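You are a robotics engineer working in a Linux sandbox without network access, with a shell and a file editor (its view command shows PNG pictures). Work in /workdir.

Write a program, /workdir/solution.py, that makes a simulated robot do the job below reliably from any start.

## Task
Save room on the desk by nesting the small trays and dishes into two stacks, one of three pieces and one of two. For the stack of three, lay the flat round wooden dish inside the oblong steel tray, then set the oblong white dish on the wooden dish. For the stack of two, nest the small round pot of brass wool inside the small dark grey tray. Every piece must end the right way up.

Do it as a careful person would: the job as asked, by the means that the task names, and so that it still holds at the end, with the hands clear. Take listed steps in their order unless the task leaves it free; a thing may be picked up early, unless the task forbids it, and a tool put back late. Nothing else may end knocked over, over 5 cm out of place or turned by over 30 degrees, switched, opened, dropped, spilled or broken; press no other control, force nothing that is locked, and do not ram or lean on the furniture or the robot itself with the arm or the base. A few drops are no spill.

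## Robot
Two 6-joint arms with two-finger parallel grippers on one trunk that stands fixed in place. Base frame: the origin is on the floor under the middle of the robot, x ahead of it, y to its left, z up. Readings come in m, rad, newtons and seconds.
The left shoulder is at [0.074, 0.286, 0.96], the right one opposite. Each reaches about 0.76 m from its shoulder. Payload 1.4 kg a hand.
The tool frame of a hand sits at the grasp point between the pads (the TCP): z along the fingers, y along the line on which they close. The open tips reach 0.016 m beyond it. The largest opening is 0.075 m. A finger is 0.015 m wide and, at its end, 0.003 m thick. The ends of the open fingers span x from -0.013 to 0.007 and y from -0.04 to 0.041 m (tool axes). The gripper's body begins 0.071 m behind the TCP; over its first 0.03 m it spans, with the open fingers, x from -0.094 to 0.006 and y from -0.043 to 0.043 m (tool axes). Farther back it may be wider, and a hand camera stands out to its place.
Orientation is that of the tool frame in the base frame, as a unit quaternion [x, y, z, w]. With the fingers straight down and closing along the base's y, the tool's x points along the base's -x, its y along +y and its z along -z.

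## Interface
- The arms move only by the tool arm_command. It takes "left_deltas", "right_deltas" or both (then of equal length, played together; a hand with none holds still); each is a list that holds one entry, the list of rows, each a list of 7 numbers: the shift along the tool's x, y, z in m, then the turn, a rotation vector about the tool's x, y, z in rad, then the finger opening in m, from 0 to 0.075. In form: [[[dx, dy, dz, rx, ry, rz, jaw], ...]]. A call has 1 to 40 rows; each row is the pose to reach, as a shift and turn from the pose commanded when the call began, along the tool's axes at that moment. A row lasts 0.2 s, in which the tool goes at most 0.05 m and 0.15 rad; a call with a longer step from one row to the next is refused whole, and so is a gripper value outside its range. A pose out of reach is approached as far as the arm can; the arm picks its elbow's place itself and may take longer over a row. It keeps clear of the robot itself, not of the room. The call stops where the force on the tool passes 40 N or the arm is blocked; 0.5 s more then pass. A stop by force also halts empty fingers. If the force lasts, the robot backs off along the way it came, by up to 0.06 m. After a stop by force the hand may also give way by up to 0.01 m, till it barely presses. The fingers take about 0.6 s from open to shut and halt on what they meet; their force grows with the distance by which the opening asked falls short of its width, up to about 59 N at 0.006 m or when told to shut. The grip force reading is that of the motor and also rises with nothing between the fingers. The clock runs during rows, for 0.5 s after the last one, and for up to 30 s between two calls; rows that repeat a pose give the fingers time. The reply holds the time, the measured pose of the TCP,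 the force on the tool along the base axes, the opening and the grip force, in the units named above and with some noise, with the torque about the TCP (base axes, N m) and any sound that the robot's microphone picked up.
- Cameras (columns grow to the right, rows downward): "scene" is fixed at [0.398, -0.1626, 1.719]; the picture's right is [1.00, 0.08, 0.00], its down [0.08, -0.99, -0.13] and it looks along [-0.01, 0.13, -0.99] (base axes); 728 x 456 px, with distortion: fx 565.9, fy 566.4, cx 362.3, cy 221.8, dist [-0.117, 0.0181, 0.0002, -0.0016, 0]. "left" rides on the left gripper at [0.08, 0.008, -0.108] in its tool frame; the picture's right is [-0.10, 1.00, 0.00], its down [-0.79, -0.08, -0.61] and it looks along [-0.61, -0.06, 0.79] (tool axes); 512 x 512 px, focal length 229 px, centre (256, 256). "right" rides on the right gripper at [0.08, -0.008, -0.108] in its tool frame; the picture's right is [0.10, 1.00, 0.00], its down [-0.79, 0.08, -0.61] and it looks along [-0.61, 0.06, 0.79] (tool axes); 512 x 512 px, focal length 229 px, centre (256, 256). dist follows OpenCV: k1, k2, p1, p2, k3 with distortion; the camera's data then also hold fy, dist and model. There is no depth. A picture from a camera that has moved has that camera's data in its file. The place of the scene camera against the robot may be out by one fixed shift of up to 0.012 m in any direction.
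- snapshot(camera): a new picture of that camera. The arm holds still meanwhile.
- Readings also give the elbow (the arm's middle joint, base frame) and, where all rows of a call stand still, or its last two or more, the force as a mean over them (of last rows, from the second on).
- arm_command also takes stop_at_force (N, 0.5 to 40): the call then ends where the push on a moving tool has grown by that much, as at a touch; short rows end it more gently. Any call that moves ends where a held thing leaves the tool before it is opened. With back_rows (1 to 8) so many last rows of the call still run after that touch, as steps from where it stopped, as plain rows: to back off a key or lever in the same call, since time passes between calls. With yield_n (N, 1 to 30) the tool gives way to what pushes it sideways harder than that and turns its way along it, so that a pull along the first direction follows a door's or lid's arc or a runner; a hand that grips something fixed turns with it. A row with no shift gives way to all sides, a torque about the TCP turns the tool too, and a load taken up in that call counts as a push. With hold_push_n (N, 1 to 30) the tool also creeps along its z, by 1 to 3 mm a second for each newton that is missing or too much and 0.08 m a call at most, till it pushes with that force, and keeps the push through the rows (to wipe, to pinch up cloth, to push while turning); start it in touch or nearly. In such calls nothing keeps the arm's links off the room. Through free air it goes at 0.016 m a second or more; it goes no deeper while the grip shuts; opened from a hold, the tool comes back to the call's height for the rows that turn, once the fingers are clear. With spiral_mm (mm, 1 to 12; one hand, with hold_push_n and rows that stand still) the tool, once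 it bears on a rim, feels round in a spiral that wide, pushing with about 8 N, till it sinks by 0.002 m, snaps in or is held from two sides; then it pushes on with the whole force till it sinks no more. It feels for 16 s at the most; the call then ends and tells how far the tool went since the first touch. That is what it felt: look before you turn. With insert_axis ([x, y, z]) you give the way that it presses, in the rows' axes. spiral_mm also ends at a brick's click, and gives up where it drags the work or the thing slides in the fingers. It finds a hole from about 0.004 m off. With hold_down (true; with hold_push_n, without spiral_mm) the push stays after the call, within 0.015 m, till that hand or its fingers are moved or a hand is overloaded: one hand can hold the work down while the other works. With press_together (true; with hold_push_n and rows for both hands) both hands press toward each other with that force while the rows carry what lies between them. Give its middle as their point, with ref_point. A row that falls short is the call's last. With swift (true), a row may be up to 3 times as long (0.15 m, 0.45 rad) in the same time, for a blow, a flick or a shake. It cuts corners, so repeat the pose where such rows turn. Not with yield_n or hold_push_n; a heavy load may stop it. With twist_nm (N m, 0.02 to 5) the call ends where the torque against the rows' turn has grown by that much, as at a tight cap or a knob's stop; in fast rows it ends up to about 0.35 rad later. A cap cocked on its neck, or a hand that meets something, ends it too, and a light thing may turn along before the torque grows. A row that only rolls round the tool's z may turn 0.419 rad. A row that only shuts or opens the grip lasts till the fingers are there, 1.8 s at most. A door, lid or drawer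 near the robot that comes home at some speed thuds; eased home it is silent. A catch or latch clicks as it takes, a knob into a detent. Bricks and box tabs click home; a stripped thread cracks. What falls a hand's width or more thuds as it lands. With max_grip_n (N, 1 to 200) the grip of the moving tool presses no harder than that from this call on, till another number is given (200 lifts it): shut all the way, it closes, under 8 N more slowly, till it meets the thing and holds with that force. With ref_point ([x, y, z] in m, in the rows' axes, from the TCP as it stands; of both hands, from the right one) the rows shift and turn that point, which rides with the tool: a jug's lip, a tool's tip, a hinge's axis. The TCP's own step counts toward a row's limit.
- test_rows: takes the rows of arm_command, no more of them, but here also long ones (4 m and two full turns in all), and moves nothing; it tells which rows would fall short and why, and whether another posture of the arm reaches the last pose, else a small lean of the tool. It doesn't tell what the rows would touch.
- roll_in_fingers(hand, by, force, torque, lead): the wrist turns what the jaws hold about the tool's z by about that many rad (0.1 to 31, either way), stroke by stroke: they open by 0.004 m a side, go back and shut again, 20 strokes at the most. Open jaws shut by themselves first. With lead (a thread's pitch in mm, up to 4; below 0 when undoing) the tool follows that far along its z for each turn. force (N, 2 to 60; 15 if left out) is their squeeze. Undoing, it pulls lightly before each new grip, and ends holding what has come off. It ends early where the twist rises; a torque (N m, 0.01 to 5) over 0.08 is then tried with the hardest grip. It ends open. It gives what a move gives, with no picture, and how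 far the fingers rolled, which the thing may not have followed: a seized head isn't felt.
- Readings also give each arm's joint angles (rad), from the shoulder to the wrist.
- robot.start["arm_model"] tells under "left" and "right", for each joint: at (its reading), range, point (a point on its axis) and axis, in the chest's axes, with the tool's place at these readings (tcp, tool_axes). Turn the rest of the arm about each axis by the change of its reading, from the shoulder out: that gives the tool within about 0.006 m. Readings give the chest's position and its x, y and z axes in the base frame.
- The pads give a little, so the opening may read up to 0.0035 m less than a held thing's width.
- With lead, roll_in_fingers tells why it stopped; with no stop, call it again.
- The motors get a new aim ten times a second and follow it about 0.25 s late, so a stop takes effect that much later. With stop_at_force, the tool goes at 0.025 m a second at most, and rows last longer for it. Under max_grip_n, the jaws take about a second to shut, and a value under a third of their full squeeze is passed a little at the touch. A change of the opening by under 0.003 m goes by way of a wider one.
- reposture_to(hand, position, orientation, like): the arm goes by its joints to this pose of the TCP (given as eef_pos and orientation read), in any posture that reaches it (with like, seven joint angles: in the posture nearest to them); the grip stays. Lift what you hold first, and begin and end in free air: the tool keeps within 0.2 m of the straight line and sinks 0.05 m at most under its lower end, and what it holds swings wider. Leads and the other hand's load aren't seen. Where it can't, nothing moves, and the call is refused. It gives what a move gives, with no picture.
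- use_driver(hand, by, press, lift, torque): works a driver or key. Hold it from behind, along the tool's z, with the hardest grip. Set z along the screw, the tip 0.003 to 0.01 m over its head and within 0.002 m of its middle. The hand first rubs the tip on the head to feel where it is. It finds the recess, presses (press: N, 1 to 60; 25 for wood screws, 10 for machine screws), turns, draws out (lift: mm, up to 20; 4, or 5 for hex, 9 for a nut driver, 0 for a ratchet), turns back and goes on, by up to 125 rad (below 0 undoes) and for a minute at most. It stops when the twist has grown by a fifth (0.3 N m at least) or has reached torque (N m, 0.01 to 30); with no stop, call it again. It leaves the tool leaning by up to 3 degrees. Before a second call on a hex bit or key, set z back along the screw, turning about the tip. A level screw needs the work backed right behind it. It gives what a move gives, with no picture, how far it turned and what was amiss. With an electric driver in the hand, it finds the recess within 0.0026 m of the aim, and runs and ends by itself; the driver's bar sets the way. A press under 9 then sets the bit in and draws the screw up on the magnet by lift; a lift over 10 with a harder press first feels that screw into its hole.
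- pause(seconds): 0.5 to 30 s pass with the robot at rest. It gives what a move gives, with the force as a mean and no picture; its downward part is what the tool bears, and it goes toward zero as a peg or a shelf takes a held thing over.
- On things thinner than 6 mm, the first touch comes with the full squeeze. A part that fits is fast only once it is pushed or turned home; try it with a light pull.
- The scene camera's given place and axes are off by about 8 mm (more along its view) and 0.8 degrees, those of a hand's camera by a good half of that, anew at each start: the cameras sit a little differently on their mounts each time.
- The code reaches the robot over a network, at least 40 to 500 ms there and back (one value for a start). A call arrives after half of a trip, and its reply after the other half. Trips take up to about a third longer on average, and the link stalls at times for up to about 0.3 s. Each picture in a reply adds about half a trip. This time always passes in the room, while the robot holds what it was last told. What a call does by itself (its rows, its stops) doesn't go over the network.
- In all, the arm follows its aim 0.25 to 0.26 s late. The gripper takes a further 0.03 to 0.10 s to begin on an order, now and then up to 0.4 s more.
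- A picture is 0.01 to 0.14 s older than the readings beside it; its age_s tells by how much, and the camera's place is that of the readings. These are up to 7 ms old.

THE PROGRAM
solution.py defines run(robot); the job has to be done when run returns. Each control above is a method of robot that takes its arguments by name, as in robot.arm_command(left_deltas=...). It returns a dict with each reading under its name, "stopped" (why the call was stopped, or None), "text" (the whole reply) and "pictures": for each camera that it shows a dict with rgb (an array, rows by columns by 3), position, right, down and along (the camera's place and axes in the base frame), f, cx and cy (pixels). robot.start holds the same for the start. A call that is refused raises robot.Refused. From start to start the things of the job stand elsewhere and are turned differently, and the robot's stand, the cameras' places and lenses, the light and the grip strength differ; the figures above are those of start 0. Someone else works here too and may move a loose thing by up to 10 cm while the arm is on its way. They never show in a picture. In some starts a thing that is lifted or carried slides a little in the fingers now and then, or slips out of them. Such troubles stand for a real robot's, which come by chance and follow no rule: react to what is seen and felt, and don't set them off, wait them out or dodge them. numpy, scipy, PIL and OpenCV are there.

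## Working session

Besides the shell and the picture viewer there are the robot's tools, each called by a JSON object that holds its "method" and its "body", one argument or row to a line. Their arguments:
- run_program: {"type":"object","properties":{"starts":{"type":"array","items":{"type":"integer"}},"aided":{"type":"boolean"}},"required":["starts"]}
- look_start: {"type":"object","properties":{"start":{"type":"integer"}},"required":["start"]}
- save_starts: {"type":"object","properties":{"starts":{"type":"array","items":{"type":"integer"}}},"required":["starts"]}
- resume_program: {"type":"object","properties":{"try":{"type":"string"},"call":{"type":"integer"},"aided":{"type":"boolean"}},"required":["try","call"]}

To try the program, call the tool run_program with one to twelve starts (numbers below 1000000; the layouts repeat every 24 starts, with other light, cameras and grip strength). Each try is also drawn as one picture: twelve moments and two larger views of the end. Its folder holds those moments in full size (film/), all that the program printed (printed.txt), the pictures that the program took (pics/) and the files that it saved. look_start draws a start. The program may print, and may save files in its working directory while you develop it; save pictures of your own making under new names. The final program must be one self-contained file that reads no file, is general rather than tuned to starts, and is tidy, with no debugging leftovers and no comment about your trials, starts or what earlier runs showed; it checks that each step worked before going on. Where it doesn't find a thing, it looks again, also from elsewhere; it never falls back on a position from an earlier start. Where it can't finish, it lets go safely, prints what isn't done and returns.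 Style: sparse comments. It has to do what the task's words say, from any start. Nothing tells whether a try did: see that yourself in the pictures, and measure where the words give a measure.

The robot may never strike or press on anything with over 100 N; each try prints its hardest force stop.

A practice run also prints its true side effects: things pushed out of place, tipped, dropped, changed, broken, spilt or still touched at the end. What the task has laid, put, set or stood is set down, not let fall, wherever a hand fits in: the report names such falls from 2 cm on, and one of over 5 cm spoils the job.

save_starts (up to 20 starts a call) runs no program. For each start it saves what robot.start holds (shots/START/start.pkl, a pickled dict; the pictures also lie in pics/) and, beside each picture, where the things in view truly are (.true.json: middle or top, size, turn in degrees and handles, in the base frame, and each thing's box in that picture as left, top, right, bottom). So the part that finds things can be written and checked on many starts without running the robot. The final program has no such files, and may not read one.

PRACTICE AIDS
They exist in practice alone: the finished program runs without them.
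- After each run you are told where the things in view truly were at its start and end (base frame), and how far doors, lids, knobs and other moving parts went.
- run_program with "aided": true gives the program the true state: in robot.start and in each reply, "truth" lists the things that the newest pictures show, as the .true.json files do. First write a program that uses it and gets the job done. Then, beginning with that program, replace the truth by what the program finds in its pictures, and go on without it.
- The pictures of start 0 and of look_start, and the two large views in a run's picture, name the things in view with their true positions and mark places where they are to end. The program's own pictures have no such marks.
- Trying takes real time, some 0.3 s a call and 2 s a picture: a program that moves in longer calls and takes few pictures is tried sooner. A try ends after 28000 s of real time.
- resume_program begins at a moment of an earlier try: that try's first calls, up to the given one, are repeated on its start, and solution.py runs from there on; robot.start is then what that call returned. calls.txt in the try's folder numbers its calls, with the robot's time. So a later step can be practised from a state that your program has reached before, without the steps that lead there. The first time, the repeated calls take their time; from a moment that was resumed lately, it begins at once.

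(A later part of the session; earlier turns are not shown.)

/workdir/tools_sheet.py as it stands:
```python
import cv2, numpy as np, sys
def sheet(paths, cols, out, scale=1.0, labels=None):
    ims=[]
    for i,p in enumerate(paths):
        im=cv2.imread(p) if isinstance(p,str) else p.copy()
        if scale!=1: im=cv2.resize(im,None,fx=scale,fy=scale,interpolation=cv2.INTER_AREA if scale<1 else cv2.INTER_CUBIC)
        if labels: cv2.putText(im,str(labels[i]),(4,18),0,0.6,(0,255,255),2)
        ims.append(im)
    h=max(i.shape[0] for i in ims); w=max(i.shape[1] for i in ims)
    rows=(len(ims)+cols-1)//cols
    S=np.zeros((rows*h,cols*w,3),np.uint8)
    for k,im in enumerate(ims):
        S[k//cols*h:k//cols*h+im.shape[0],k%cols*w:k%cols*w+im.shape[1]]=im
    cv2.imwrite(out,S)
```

View /workdir/viz/s0.jpg

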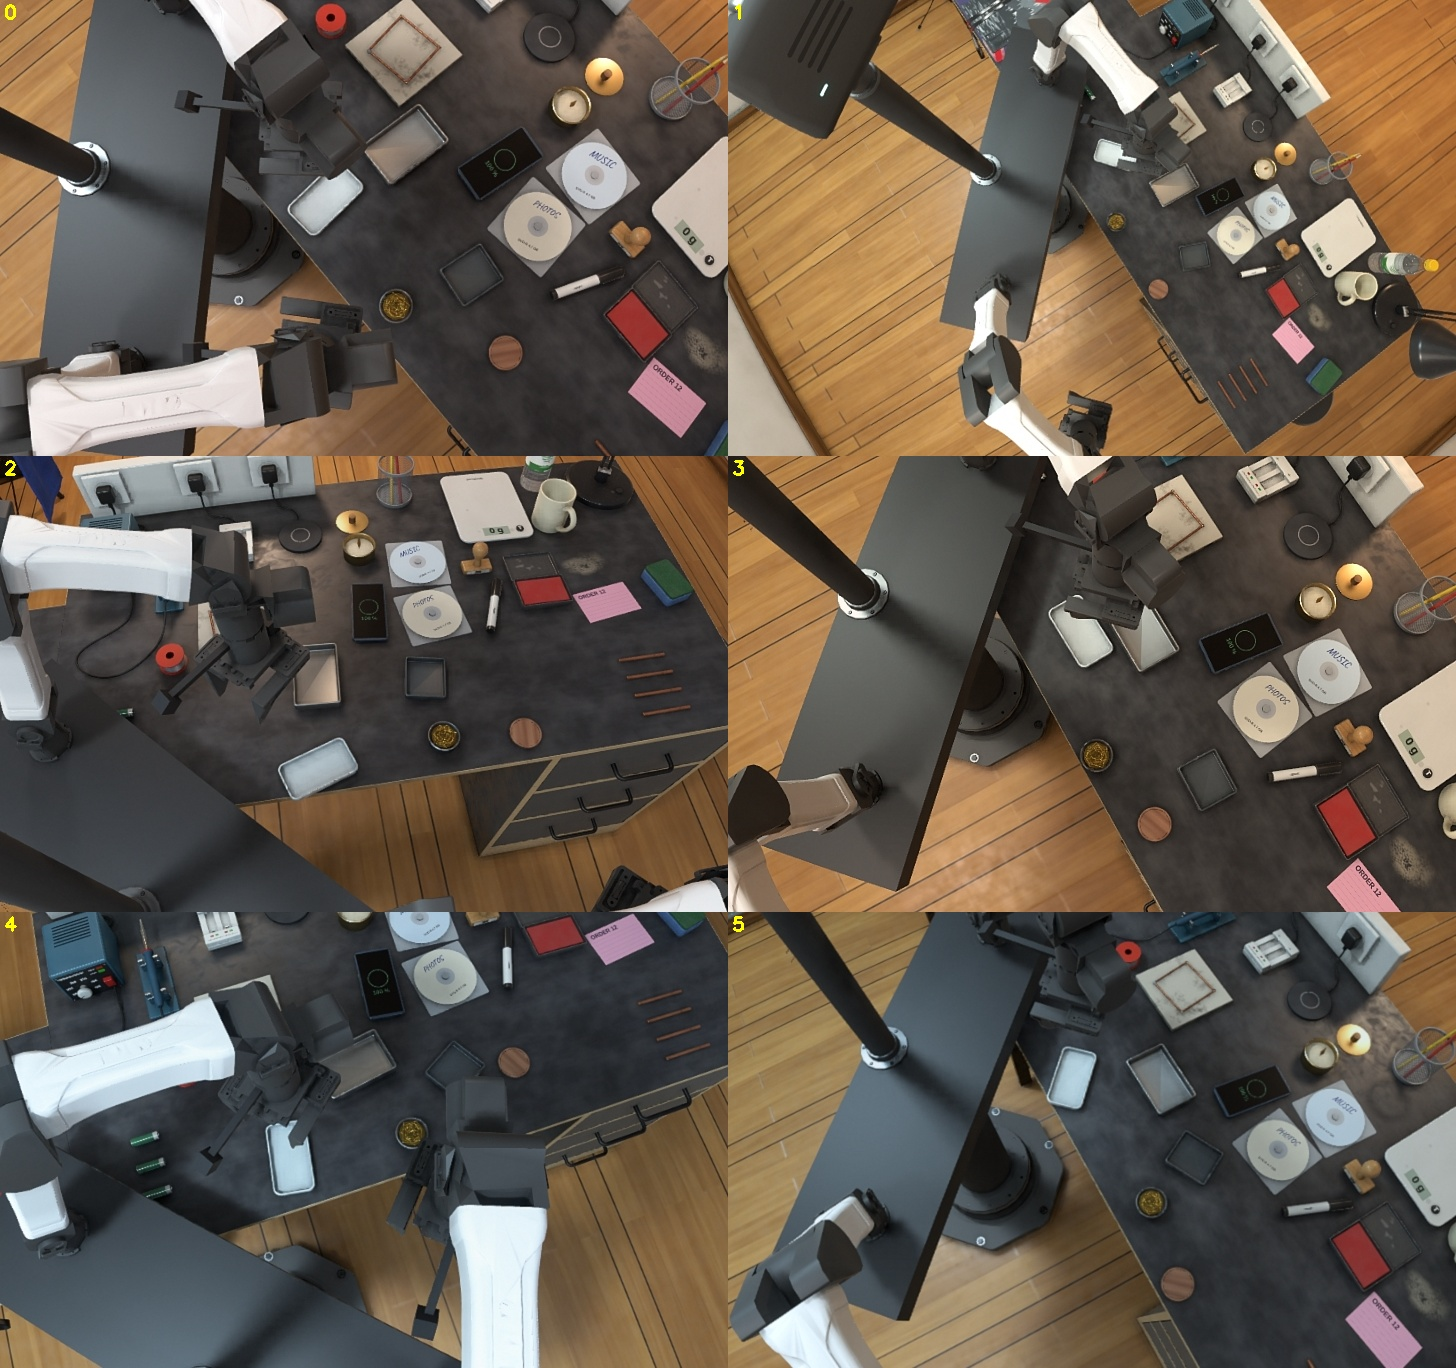

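View /workdir/viz/s1.jpg

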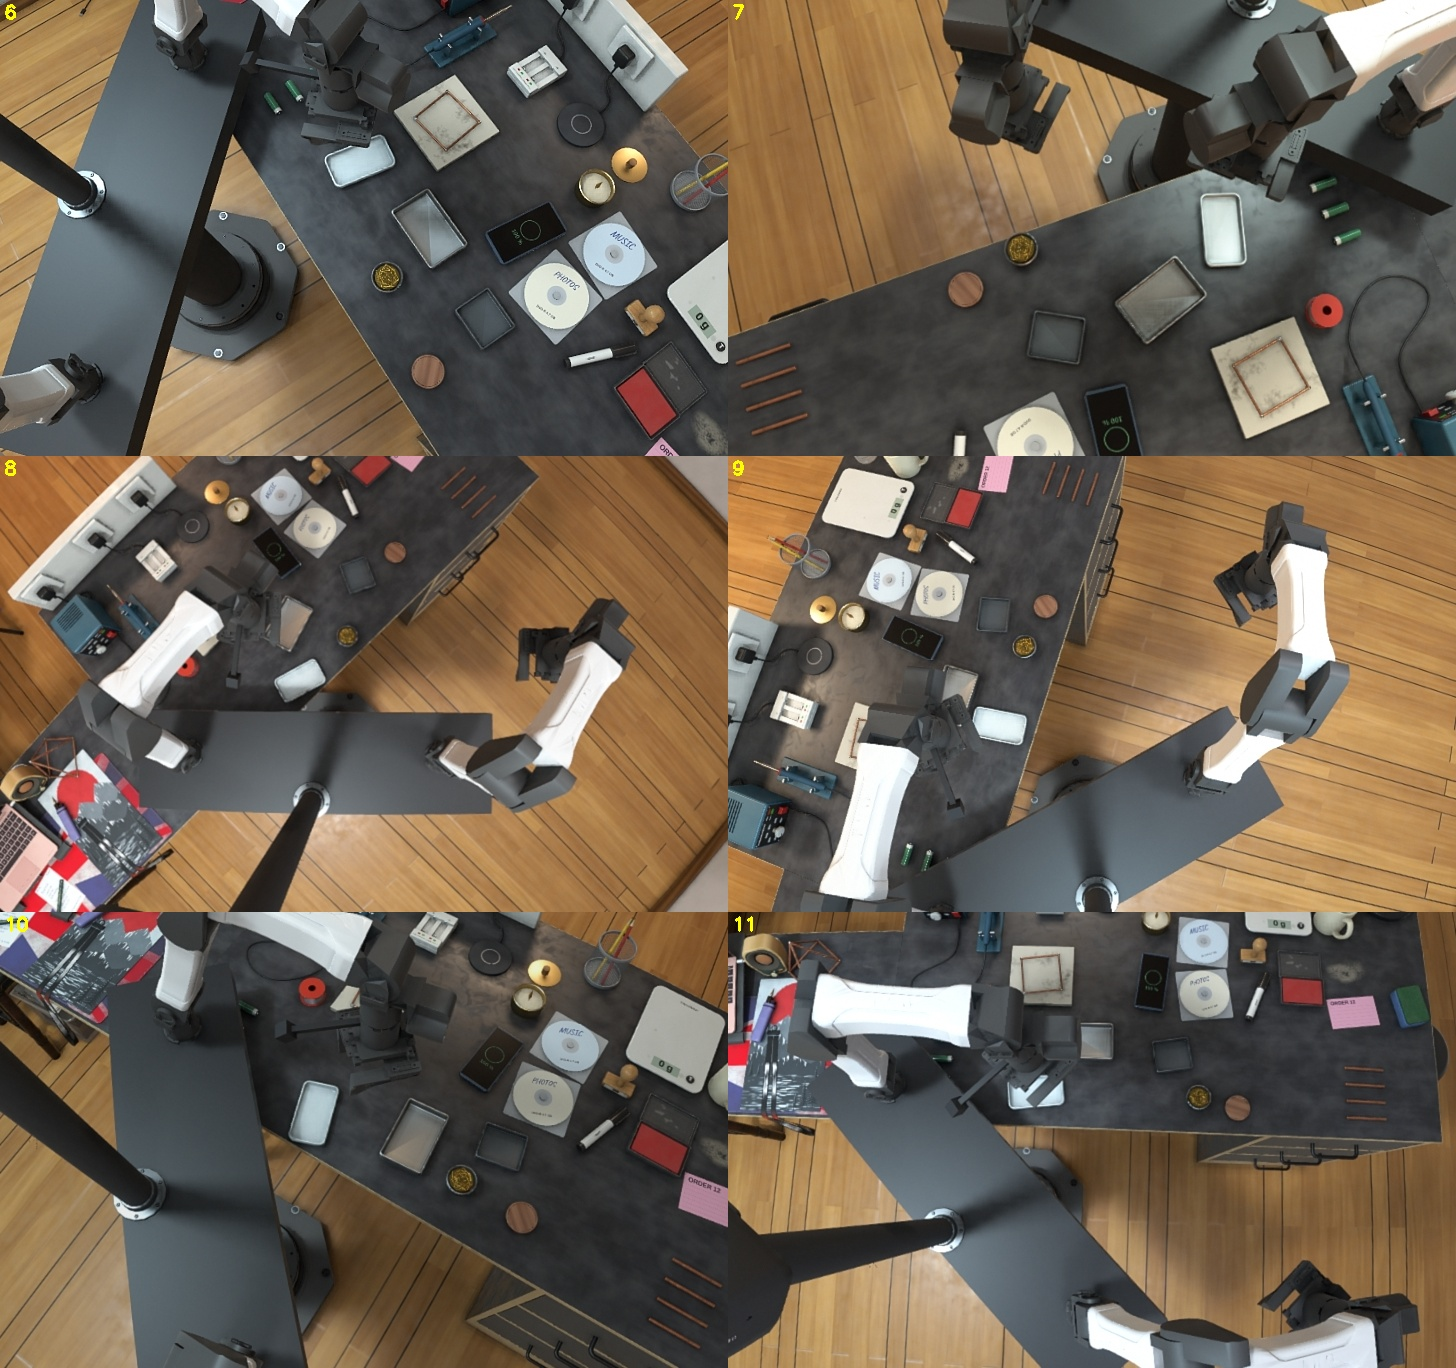

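View /workdir/viz/s2.jpg

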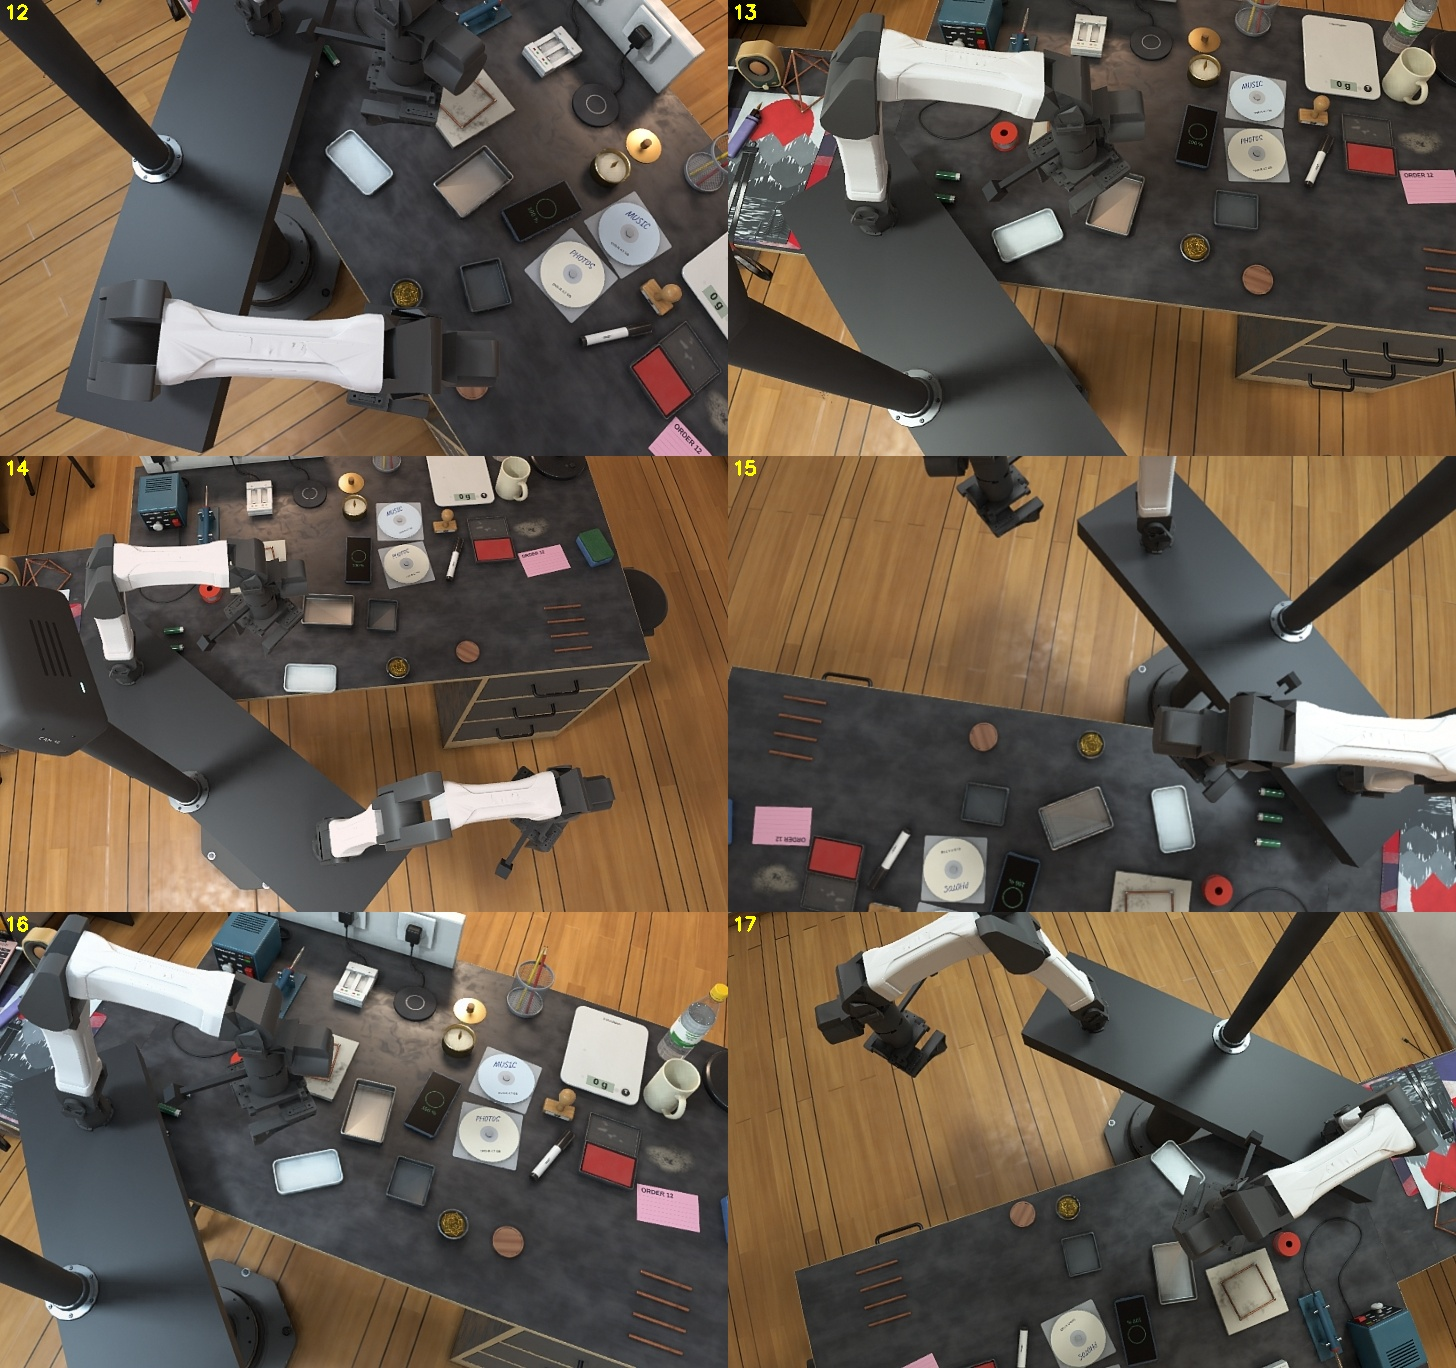

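```bash
cd /workdir && python3 -c "
import json,pickle,numpy as np
np.set_printoptions(precision=3,suppress=True)
for i in range(40):
    s=pickle.load(open(f'shots/{i}/start.pkl','rb'))
    p=s['pictures']['scene']
    print(i,p['position'],p['along'],p['f'],p['rgb'].shape[:2],p.get('dist'),p.get('model'),'|',s['pictures']['left']['f'],s['pictures']['right']['f'],s['pictures']['left'].get('dist'),s['left_eef_pos'],s['right_eef_pos'])
for i in range(12):
    s=pickle.load(open(f'shots/{i}/start.pkl','rb'))
    print(s['left_orientation'],s['right_orientation'],s['left_joint angles'],s['right_joint angles'],s['chest position'],s['arm_model']['left']['point'][0])
"
```

```text
0 [ 0.398 -0.163  1.719] [-0.011  0.129 -0.992] 565.9 (456, 728) [-0.117  0.018  0.    -0.002  0.   ] radial | 229.0 229.0 None [0.2704, 0.0426, 0.9562] [0.3189, -0.231, 0.9553]
1 [ 0.289 -0.136  1.817] [-0.013  0.06  -0.998] 353.8 (456, 728) [-0.117  0.018  0.    -0.002  0.   ] radial | 229.0 229.0 None [0.3128, 0.114, 0.9558] [0.3094, -0.5404, 0.9566]
2 [ 0.053 -0.31   1.669] [ 0.41   0.29  -0.865] 565.9 (456, 728) [-0.117  0.018  0.    -0.002  0.   ] radial | 229.0 229.0 None [0.2679, 0.0575, 0.9555] [0.2217, -0.5016, 1.0224]
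3 [ 0.41  -0.196  1.753] [-0.054  0.186 -0.981] 565.9 (456, 728) [-0.117  0.018  0.    -0.002  0.   ] radial | 229.0 229.0 None [0.32, 0.085, 0.9582] [0.2358, -0.4919, 0.9988]
4 [ 0.194 -0.128  1.704] [ 0.246  0.123 -0.961] 565.9 (456, 728) [-0.117  0.018  0.    -0.002  0.   ] radial | 229.0 229.0 None [0.3241, 0.0757, 0.9569] [0.277, -0.1863, 1.0276]
5 [ 0.459 -0.348  1.735] [-0.104  0.328 -0.939] 547.1 (456, 728) [-0.117  0.018  0.    -0.002  0.   ] radial | 229.0 229.0 None [0.2607, 0.0777, 1.0173] [0.3132, -0.5423, 0.9563]
6 [ 0.506 -0.212  1.766] [-0.06   0.272 -0.96 ] 565.9 (456, 728) [-0.117  0.018  0.    -0.002  0.   ] radial | 229.0 229.0 None [0.3497, 0.182, 0.9561] [0.2663, -0.4598, 0.9536]
7 [0.62  0.012 1.696] [-0.224 -0.106 -0.969] 565.9 (456, 728) [-0.117  0.018  0.    -0.002  0.   ] radial | 229.0 229.0 None [0.2621, 0.0722, 0.9816] [0.3236, -0.2254, 0.9555]
8 [ 0.194 -0.124  1.769] [ 0.054  0.    -0.999] 379.3 (456, 728) [-0.117  0.018  0.    -0.002  0.   ] radial | 229.0 229.0 None [0.3146, 0.1098, 0.9561] [0.2415, -0.4855, 0.9828]
9 [ 0.216 -0.124  1.765] [ 0.157 -0.086 -0.984] 429.8 (456, 728) [-0.117  0.018  0.    -0.002  0.   ] radial | 229.0 229.0 None [0.324, 0.0883, 0.9564] [0.3011, -0.5485, 0.9553]
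10 [ 0.24  -0.318  1.728] [ 0.095  0.376 -0.922] 565.9 (456, 728) [-0.117  0.018  0.    -0.002  0.   ] radial | 229.0 229.0 None [0.3241, 0.0887, 0.9559] [0.2546, -0.4723, 0.9908]
11 [ 0.213 -0.166  1.787] [ 0.082  0.089 -0.993] 462.8 (456, 728) [-0.117  0.018  0.    -0.002  0.   ] radial | 229.0 229.0 None [0.257, 0.0889, 0.9952] [0.308, -0.5427, 0.9573]
12 [ 0.373 -0.261  1.688] [-0.059  0.268 -0.962] 531.1 (456, 728) [-0.117  0.018  0.    -0.002  0.   ] radial | 229.0 229.0 None [0.3067, 0.1287, 0.9896] [0.363, -0.2378, 0.9553]
13 [ 0.114 -0.235  1.754] [ 0.242  0.314 -0.918] 565.9 (456, 728) [-0.117  0.018  0.    -0.002  0.   ] radial | 229.0 229.0 None [0.3147, 0.1124, 0.9553] [0.2632, -0.4688, 0.9546]
14 [ 0.027 -0.401  2.043] [ 0.267  0.22  -0.938] 565.9 (456, 728) [-0.117  0.018  0.    -0.002  0.   ] radial | 229.0 229.0 None [0.2662, 0.0676, 0.987] [0.2944, -0.5594, 0.956]
15 [0.483 0.017 1.761] [-0.139 -0.186 -0.973] 483.8 (456, 728) [-0.117  0.018  0.    -0.002  0.   ] radial | 229.0 229.0 None [0.2625, 0.073, 0.9995] [0.2546, -0.4762, 0.9538]
16 [ 0.279 -0.33   1.764] [ 0.184  0.402 -0.897] 565.9 (456, 728) [-0.117  0.018  0.    -0.002  0.   ] radial | 229.0 229.0 None [0.3098, 0.1209, 0.9559] [0.3212, -0.5331, 0.9568]
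17 [ 0.493 -0.101  1.801] [-0.192 -0.096 -0.977] 443.9 (456, 728) [-0.117  0.018  0.    -0.002  0.   ] radial | 229.0 229.0 None [0.3242, 0.0773, 0.956] [0.2874, -0.5647, 0.9574]
18 [ 0.357 -0.353  1.773] [ 0.028  0.383 -0.923] 565.9 (456, 728) [-0.117  0.018  0.    -0.002  0.   ] radial | 229.0 229.0 None [0.3209, 0.0895, 0.9567] [0.3125, -0.5368, 0.9558]
19 [ 0.429 -0.415  1.72 ] [-0.021  0.425 -0.905] 565.9 (456, 728) [-0.117  0.018  0.    -0.002  0.   ] radial | 229.0 229.0 None [0.2614, 0.0784, 1.018] [0.246, -0.4814, 1.0034]
20 [ 0.525 -0.023  1.7  ] [-0.178 -0.056 -0.983] 518.3 (456, 728) [-0.117  0.018  0.    -0.002  0.   ] radial | 229.0 229.0 None [0.3068, 0.1334, 0.9831] [0.2488, -0.4804, 0.9873]
21 [0.269 0.013 1.693] [ 0.079 -0.078 -0.994] 405.3 (456, 728) [-0.117  0.018  0.    -0.002  0.   ] radial | 229.0 229.0 None [0.3092, 0.1225, 0.9972] [0.3426, -0.1969, 0.9552]
22 [ 0.301 -0.299  1.777] [-0.013  0.325 -0.946] 565.9 (456, 728) [-0.117  0.018  0.    -0.002  0.   ] radial | 229.0 229.0 None [0.2974, 0.1503, 1.0185] [0.3262, -0.5225, 0.957]
23 [ 0.621 -0.031  1.721] [-0.268 -0.115 -0.957] 480.5 (456, 728) [-0.117  0.018  0.    -0.002  0.   ] radial | 229.0 229.0 None [0.2654, 0.0667, 0.9947] [0.243, -0.4846, 1.0217]
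24 [ 0.42  -0.129  1.723] [-0.006  0.071 -0.997] 565.9 (456, 728) [-0.117  0.018  0.    -0.002  0.   ] radial | 229.0 229.0 None [0.2698, 0.0456, 0.9559] [0.2918, -0.1593, 1.0003]
25 [0.469 0.115 1.708] [-0.093 -0.181 -0.979] 565.9 (456, 728) [-0.117  0.018  0.    -0.002  0.   ] radial | 229.0 229.0 None [0.2518, 0.1048, 1.0165] [0.3562, -0.1676, 0.9557]
26 [ 0.246 -0.135  1.773] [ 0.118  0.052 -0.992] 551.8 (456, 728) [-0.117  0.018  0.    -0.002  0.   ] radial | 229.0 229.0 None [0.2715, 0.0347, 0.956] [0.2724, -0.5773, 0.9563]
27 [ 0.31  -0.418  1.711] [ 0.052  0.425 -0.903] 565.9 (456, 728) [-0.117  0.018  0.    -0.002  0.   ] radial | 229.0 229.0 None [0.2681, 0.0466, 0.9577] [0.2355, -0.491, 0.9805]
28 [ 0.691 -0.117  1.686] [-0.261  0.077 -0.962] 495.3 (456, 728) [-0.117  0.018  0.    -0.002  0.   ] radial | 229.0 229.0 None [0.2646, 0.0737, 1.005] [0.3046, -0.1337, 1.0043]
29 [ 0.554 -0.303  1.68 ] [-0.199  0.312 -0.929] 459.0 (456, 728) [-0.117  0.018  0.    -0.002  0.   ] radial | 229.0 229.0 None [0.3117, 0.1238, 0.9559] [0.2537, -0.478, 1.0146]
30 [ 0.466 -0.021  2.138] [-0.018  0.049 -0.999] 565.9 (456, 728) [-0.117  0.018  0.    -0.002  0.   ] radial | 229.0 229.0 None [0.2991, 0.1416, 1.0133] [0.264, -0.4561, 1.0007]
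31 [ 0.212 -0.226  1.784] [ 0.182  0.242 -0.953] 565.9 (456, 728) [-0.117  0.018  0.    -0.002  0.   ] radial | 229.0 229.0 None [0.3086, 0.1241, 0.9805] [0.3, -0.5535, 0.9564]
32 [ 0.495 -0.255  1.689] [-0.201  0.243 -0.949] 446.5 (456, 728) [-0.117  0.018  0.    -0.002  0.   ] radial | 229.0 229.0 None [0.2671, 0.0537, 0.956] [0.3355, -0.2058, 0.9552]
33 [ 0.193 -0.159  1.74 ] [ 0.215 -0.044 -0.976] 460.0 (456, 728) [-0.117  0.018  0.    -0.002  0.   ] radial | 229.0 229.0 None [0.3105, 0.1204, 0.956] [0.2448, -0.4835, 1.0049]
34 [ 0.26  -0.084  1.716] [ 0.078  0.118 -0.99 ] 565.9 (456, 728) [-0.117  0.018  0.    -0.002  0.   ] radial | 229.0 229.0 None [0.3093, 0.1243, 0.9557] [0.344, -0.1932, 0.9554]
35 [ 0.373 -0.235  1.782] [-0.033  0.219 -0.975] 565.9 (456, 728) [-0.117  0.018  0.    -0.002  0.   ] radial | 229.0 229.0 None [0.3219, 0.0883, 0.9547] [0.3095, -0.5462, 0.9577]
36 [ 0.401 -0.159  1.766] [-0.041  0.169 -0.985] 502.4 (456, 728) [-0.117  0.018  0.    -0.002  0.   ] radial | 229.0 229.0 None [0.3125, 0.1166, 0.9932] [0.2484, -0.4819, 1.0173]
37 [ 0.23  -0.214  1.771] [ 0.1    0.251 -0.963] 565.9 (456, 728) [-0.117  0.018  0.    -0.002  0.   ] radial | 229.0 229.0 None [0.3095, 0.1181, 0.978] [0.2625, -0.4666, 1.0124]
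38 [ 0.099 -0.121  1.706] [ 0.297 -0.084 -0.951] 435.0 (456, 728) [-0.117  0.018  0.    -0.002  0.   ] radial | 229.0 229.0 None [0.2568, 0.0913, 1.001] [0.2383, -0.4888, 1.0097]
39 [-0.067 -0.375  2.04 ] [ 0.32   0.257 -0.912] 565.9 (456, 728) [-0.117  0.018  0.    -0.002  0.   ] radial | 229.0 229.0 None [0.302, 0.1423, 1.022] [0.2547, -0.4746, 1.0125]
[0.002, 1.0, 0.0, 0.003] [0.0, 1.0, 0.004, -0.001] [0.794, 0.342, 0.0, 1.515, 1.278, 1.576, 0.791] [0.22, 0.152, 0.0, 1.761, 1.23, 1.562, 0.22] [0.0, -0.0002, 0.9603] [0.06, 0.3, -0.0409]
[0.001, 1.0, -0.002, -0.001] [0.001, 1.0, -0.008, 0.0] [0.559, 0.302, 0.0, 1.573, 1.267, 1.566, 0.557] [-0.682, 0.408, 0.0, 1.422, 1.3, 1.583, -0.681] [0.0001, 0.0001, 0.9602] [0.06, 0.3, -0.0409]
[0.001, 1.0, 0.001, 0.004] [0.004, 1.0, -0.006, -0.002] [0.77, 0.297, 0.0, 1.58, 1.262, 1.578, 0.77] [-0.77, 0.066, 0.0, 1.59, 1.48, 1.583, -0.763] [0.0001, 0.0001, 0.9601] [0.06, 0.3, -0.0409]
[0.003, 1.0, 0.001, -0.003] [0.001, 1.0, -0.005, -0.002] [0.614, 0.394, 0.0, 1.44, 1.314, 1.569, 0.609] [-0.712, 0.072, 0.0, 1.677, 1.389, 1.58, -0.712] [0.0, -0.0, 0.9601] [0.06, 0.3, -0.0409]
[0.002, 1.0, -0.005, 0.001] [0.001, 1.0, 0.003, 0.0] [0.627, 0.419, 0.0, 1.408, 1.309, 1.564, 0.623] [0.407, 0.058, 0.0, 1.576, 1.504, 1.564, 0.408] [-0.0, -0.0001, 0.96] [0.06, 0.3, -0.0409]
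[0.001, 1.0, -0.005, 0.0] [0.0, 1.0, -0.006, 0.002] [0.735, 0.23, 0.0, 1.419, 1.487, 1.564, 0.731] [-0.681, 0.424, 0.0, 1.401, 1.306, 1.578, -0.681] [0.0, -0.0001, 0.96] [0.06, 0.3, -0.0409]
[0.001, 1.0, 0.004, -0.003] [0.001, 1.0, 0.0, -0.006] [0.344, 0.323, 0.0, 1.545, 1.283, 1.578, 0.342] [-0.565, 0.11, 0.0, 1.817, 1.225, 1.576, -0.565] [-0.0001, -0.0001, 0.96] [0.06, 0.3, -0.0409]
[0.001, 1.0, -0.005, -0.002] [0.0, 1.0, 0.004, 0.001] [0.742, 0.237, 0.0, 1.553, 1.347, 1.56, 0.74] [0.236, 0.171, 0.0, 1.738, 1.23, 1.566, 0.234] [0.0001, -0.0001, 0.9599] [0.06, 0.3, -0.0409]
[0.002, 1.0, -0.004, 0.002] [0.002, 1.0, -0.005, -0.002] [0.565, 0.309, 0.0, 1.56, 1.264, 1.566, 0.56] [-0.682, 0.072, 0.0, 1.74, 1.325, 1.581, -0.679] [0.0001, -0.0001, 0.9598] [0.06, 0.3, -0.0409]
[0.0, 1.0, 0.001, 0.004] [0.002, 1.0, -0.007, 0.0] [0.606, 0.389, 0.0, 1.452, 1.295, 1.578, 0.606] [-0.712, 0.405, 0.0, 1.435, 1.293, 1.581, -0.709] [-0.0002, 0.0002, 0.96] [0.06, 0.3, -0.0409]
[-0.002, 1.0, 0.0, 0.004] [0.001, 1.0, -0.006, -0.003] [0.604, 0.387, 0.0, 1.456, 1.292, 1.576, 0.607] [-0.62, 0.082, 0.0, 1.698, 1.36, 1.583, -0.618] [-0.0001, -0.0, 0.9599] [0.06, 0.3, -0.0409]
[0.003, 1.0, 0.003, -0.002] [0.001, 1.0, -0.008, 0.001] [0.721, 0.192, 0.0, 1.555, 1.4, 1.573, 0.716] [-0.689, 0.408, 0.0, 1.421, 1.302, 1.581, -0.688] [-0.0, -0.0001, 0.96] [0.06, 0.3, -0.0409]
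```

```bash
cd /workdir && python3 -c "
from tools_sheet import sheet
sheet([f'shots/{i}/pics/000_{c}.png' for c in ['left','right'] for i in [1,2,5]],3,'viz/h.jpg',1)
"
```

```text
(no output)
```

View /workdir/viz/h.jpg

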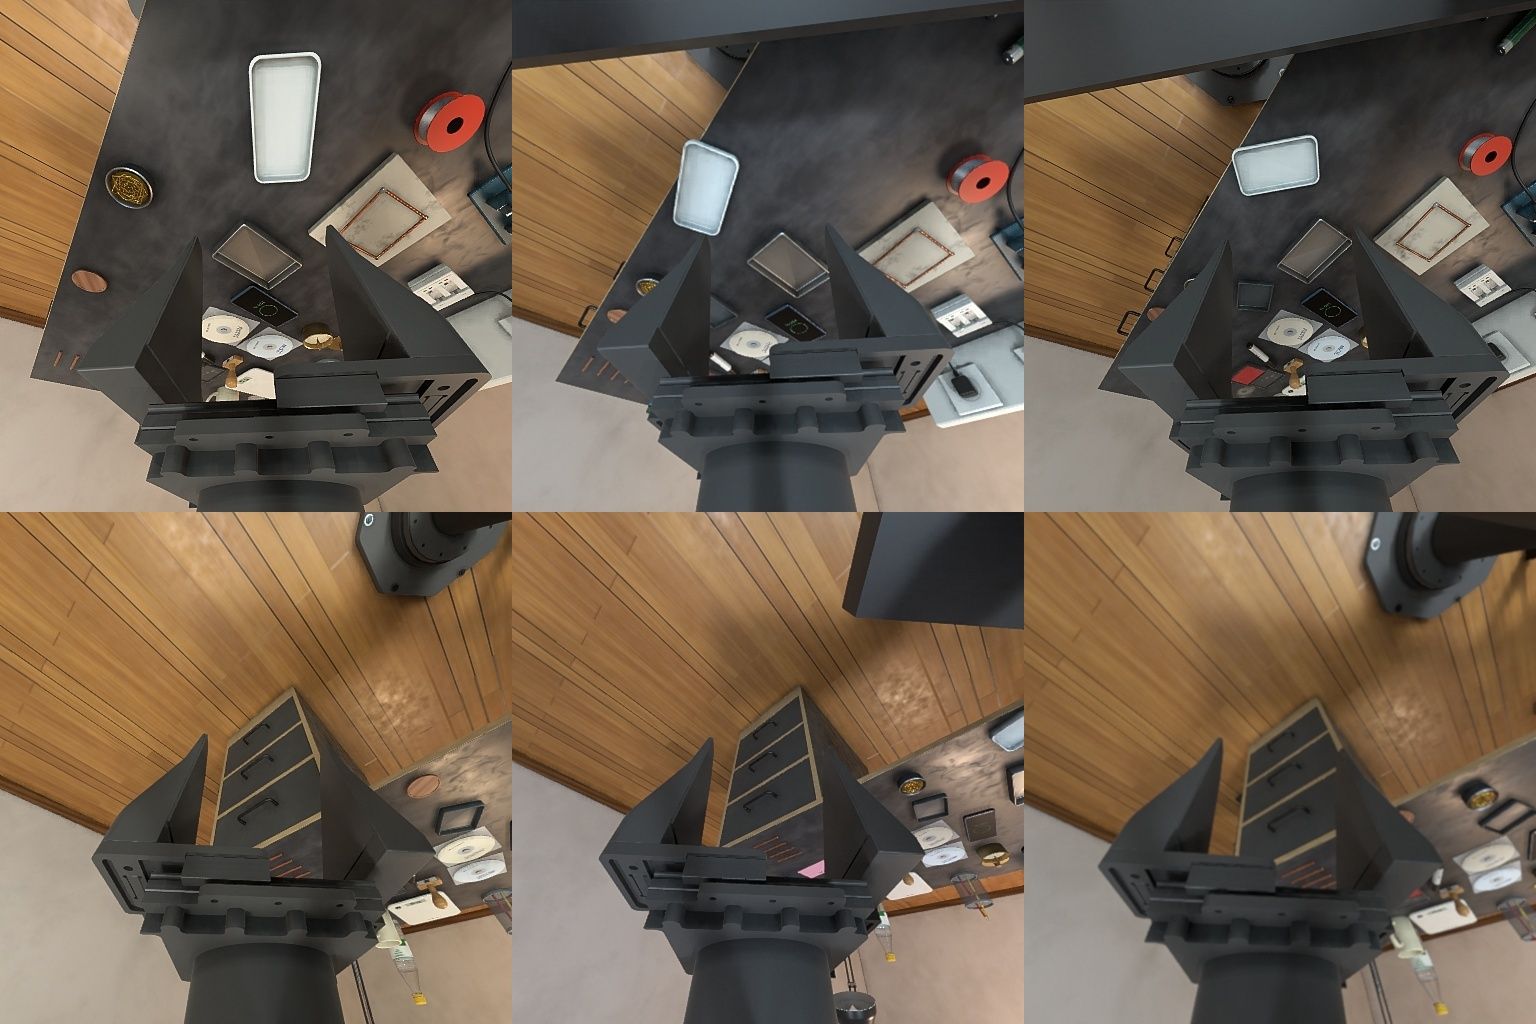

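```bash
cd /workdir && mkdir -p exp && cat > exp/base.py <<'E'
import numpy as np, pickle, time
from scipy.spatial.transform import Rotation as Rot
LOG=[]
def grip_axes(yaw, tilt):
    return Rot.from_euler('z',yaw).as_matrix() @ Rot.from_euler('y',np.pi-tilt).as_matrix()
class Arm:
    def __init__(s,robot,side):
        s.robot=robot; s.side=side; s.read(robot.start); s.cp=s.p.copy(); s.cR=s.R.copy(); s.jaw=0.075
    def read(s,r):
        s.r=r; s.p=np.array(r[s.side+'_eef_pos']); s.R=Rot.from_quat(r[s.side+'_orientation']).as_matrix(); s.q=np.array(r[s.side+'_joint angles'])
    def move(s,p,R,jaw=None,step=0.03,turn=0.1,hold=1,tag='',**kw):
        if jaw is not None: s.jaw=jaw
        p=np.array(p,float)
        d=s.cR.T@(p-s.cp); w=Rot.from_matrix(s.cR.T@R).as_rotvec()
        n=int(max(1,np.ceil(np.linalg.norm(d)/step),np.ceil(np.linalg.norm(w)/turn)))
        n=min(n,40-hold)
        rows=[[*(d*k/n),*(w*k/n),s.jaw] for k in list(range(1,n+1))+[n]*hold]
        rows=[[float(v) for v in r] for r in rows]
        r=s.robot.arm_command(**{s.side+'_deltas':[rows]},**kw)
        s.cp=p; s.cR=R; s.read(r)
        e=s.p-p; ew=Rot.from_matrix(s.R@R.T).as_rotvec()
        print(tag,s.side,'t',r['t'],'cmd',p.round(4),'err mm',(e*1000).round(1),'deg',np.degrees(ew).round(2),'F',r[s.side+'_force'],'open',r[s.side+'_opening'],r[s.side+'_finger_force'],'stop',r['stopped'],'pics',list(r.get('pictures',{})))
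        LOG.append(dict(kind='move',tag=tag,side=s.side,cp=p,cR=R,r={k:v for k,v in r.items() if k!='pictures'}))
        return r
def snap(robot,cam,tag=''):
    r=robot.snapshot(camera=cam)
    LOG.append(dict(kind='snap',tag=tag,cam=cam,r=r))
    return r
def save(robot):
    pickle.dump(dict(start=robot.start,log=LOG),open('log.pkl','wb'))
def truth(r):
    return {t['name']:t for t in r.get('truth',[])}
E
cat > exp/e1.py <<'E'
def run(robot):
    L=Arm(robot,'left'); R=Arm(robot,'right')
    print(type(robot.start.get('truth')), str(robot.start.get('truth'))[:600])
    r=R.move([0.3,-0.45,0.98],grip_axes(-0.3,0)); print(r['text']); print(list(r))
    r=L.move([0.3,0.42,1.0],grip_axes(0.3,0))
    r=snap(robot,'scene'); print(r['text']); print(list(r))
    for z in (0.92,0.86,0.81):
        L.move([0.36,0.0,z],grip_axes(-0.8,0)); snap(robot,'left','white')
    for z in (0.86,0.81):
        L.move([0.48,0.09,z],grip_axes(-0.45,0)); snap(robot,'left','steel')
    L.move([0.46,0.105,0.80],grip_axes(-0.45,0.5)); snap(robot,'left','steel')
    L.move([0.46,0.105,0.90],grip_axes(-0.45,0.0))
    L.move([0.3,0.42,1.0],grip_axes(0.3,0))
    for z in (0.86,0.80):
        R.move([0.48,-0.17,z],grip_axes(0.3,0)); snap(robot,'right','pot')
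    R.move([0.48,-0.17,0.86],grip_axes(0.3,0))
    for z in (0.86,0.80):
        R.move([0.593,-0.11,z],grip_axes(0.33,0.4)); snap(robot,'right','grey')
    for z in (0.84,0.80):
        R.move([0.66,-0.237,z],grip_axes(0.1,0.55)); snap(robot,'right','wood')
    snap(robot,'scene')
    R.move([0.5,-0.237,0.9],grip_axes(0.1,0.2))
    R.move([0.3,-0.45,0.98],grip_axes(-0.3,0))
    for j in (0.075,0.05,0.025,0.0):
        R.move([0.3,-0.45,0.98],grip_axes(-0.3,0),jaw=j,hold=3); snap(robot,'right','jaw')
    print(robot.test_rows(right_deltas=[[[-0.4,0,0.2,0,0,0,0.07]]])['text'])
    save(robot)
E
cat exp/base.py exp/e1.py > solution.py
```

```text
(no output)
```

{"method": "run_program", "body": {
  "starts": [0],
  "aided": true
}}

```text
start 0: the program ran to its end; ended at 49 s after 42 calls; force stops 0; side effects: none; picture: runs/003_start0/film.png
truly, at the start (base frame, m): small wooden dish middle [0.66, -0.237, 0.753], turned 16.0 degrees; steel rod tray middle [0.462, 0.105, 0.76], turned -138.0 degrees; weighing dish middle [0.334, -0.001, 0.757], turned -131.0 degrees; brass wool tip cleaner middle [0.468, -0.173, 0.76], turned -21.0 degrees; small grey tray middle [0.593, -0.11, 0.757], turned -142.0 degrees; rechargeable battery middle [0.141, 0.283, 0.757], turned -45.0 degrees; solder wire reel middle [0.315, 0.322, 0.764], turned -45.0 degrees; rechargeable battery middle [0.177, 0.318, 0.757], turned -45.0 degrees; small copper square middle [0.449, 0.279, 0.764], turned -37.0 degrees; heatproof tile middle [0.449, 0.279, 0.756], turned -45.0 degrees; mobile phone middle [0.633, 0.088, 0.754], turned -52.0 degrees; soldering iron lead middle [0.294, 0.443, 0.757]
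truly, at the end (base frame, m): small wooden dish middle [0.66, -0.237, 0.753], turned 16.0 degrees; steel rod tray middle [0.462, 0.105, 0.76], turned -138.0 degrees; weighing dish middle [0.334, -0.001, 0.757], turned -131.0 degrees; brass wool tip cleaner middle [0.468, -0.173, 0.76], turned -21.0 degrees; small grey tray middle [0.593, -0.11, 0.757], turned -142.0 degrees; soldering iron lead middle [0.294, 0.443, 0.757]; solder wire reel middle [0.315, 0.322, 0.764], turned -45.0 degrees; soldering iron rest middle [0.449, 0.47, 0.772], turned -45.0 degrees; rechargeable battery middle [0.177, 0.318, 0.757], turned -45.0 degrees; small copper square middle [0.449, 0.279, 0.764], turned -37.0 degrees; heatproof tile middle [0.449, 0.279, 0.756], turned -45.0 degrees; rechargeable battery middle [0.141, 0.283, 0.757], turned -45.0 degrees; battery charger middle [0.612, 0.428, 0.763], turned -45.0 degrees
0.48 0.09 0.81] err mm [-1.8  0.5 -7.3] deg [ 0.54  0.82 -0.09] F [9.5, -4.9, -2.5] open 0.0751 0.1 stop None pics []
 left t 18.4 cmd [0.46  0.105 0.8  ] err mm [-1.3 -0.1 -4.6] deg [0.43 0.42 0.23] F [4.7, -2.2, -1.7] open 0.0751 0.0 stop None pics []
 left t 20.4 cmd [0.46  0.105 0.9  ] err mm [ 0.6 -0.5  6. ] deg [-0.38 -0.62 -0.09] F [-6.6, 2.7, -1.7] open 0.0751 0.1 stop None pics []
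 left t 23.8 cmd [0.3  0.42 1.  ] err mm [-1.5  1.3 -4.3] deg [-0.36  0.87  0.06] F [0.5, -0.6, -1.2] open 0.0751 0.1 stop None pics []
 right t 27.0 cmd [ 0.48 -0.17  0.86] err mm [-1.3 -1.3  3.1] deg [ 0.15 -0.21 -0.17] F [-7.2, -2.3, -0.6] open 0.075 0.0 stop None pics []
 right t 28.4 cmd [ 0.48 -0.17  0.8 ] err mm [2.2 0.8 4. ] deg [ 0.33 -0.65 -0.17] F [0.1, -0.5, 1.4] open 0.075 0.0 stop None pics []
 right t 29.8 cmd [ 0.48 -0.17  0.86] err mm [-2.1 -1.  -9.1] deg [-0.15  1.02 -0.17] F [-5.3, -1.6, -1.5] open 0.075 0.1 stop None pics []
 right t 31.6 cmd [ 0.593 -0.11   0.86 ] err mm [-0.6 -0.4  0.7] deg [0.02 0.12 0.01] F [2.9, 0.8, 0.5] open 0.075 0.0 stop None pics []
 right t 33.0 cmd [ 0.593 -0.11   0.8  ] err mm [0.3 0.2 7.6] deg [ 0.26 -0.66  0.02] F [3.0, 1.0, 1.4] open 0.075 0.2 stop None pics []
 right t 35.0 cmd [ 0.66  -0.237  0.84 ] err mm [ 3.2 -0.5  9.2] deg [ 0.02 -1.04 -0.14] F [-6.7, -0.5, -0.1] open 0.075 0.1 stop None pics []
 right t 36.4 cmd [ 0.66  -0.237  0.8  ] err mm [ 2.1 -0.3 10.7] deg [ 0.01 -0.82 -0.14] F [-1.4, 0.0, 2.2] open 0.075 0.1 stop None pics []
 right t 39.0 cmd [ 0.5   -0.237  0.9  ] err mm [ 2.2 -0.3 -5.8] deg [0.22 0.21 0.05] F [7.2, -0.3, 0.8] open 0.075 0.1 stop None pics []
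 right t 42.0 cmd [ 0.3  -0.45  0.98] err mm [-0.1  1.2 -3.1] deg [ 0.46  0.74 -0.06] F [-1.3, 0.6, -2.7] open 0.075 0.1 stop None pics []
 right t 43.4 cmd [ 0.3  -0.45  0.98] err mm [ 0.   1.2 -3.1] deg [ 0.44  0.63 -0.06] F [0.6, 1.0, -2.3] open 0.075 0.1 stop None pics []
 right t 45.2 cmd [ 0.3  -0.45  0.98] err mm [ 0.5  0.7 -2.1] deg [ 0.43  0.51 -0.06] F [-1.5, 1.3, -2.2] open 0.0501 0.0 stop None pics []
 right t 47.0 cmd [ 0.3  -0.45  0.98] err mm [ 0.4  0.5 -2. ] deg [ 0.31  0.53 -0.06] F [-0.2, 0.5, -2.1] open 0.0251 0.1 stop None pics []
 right t 48.8 cmd [ 0.3  -0.45  0.98] err mm [ 0.6  0.6 -2. ] deg [ 0.3   0.42 -0.06] F [1.2, -0.3, 0.4] open 0.0 45.5 stop None pics []
right hand would fall short: row 1 (row 1: joint 4 at its end (1 is at the shoulder); short by 0.242 m and 0.0 rad; no clear posture reaches the last pose from here)
```

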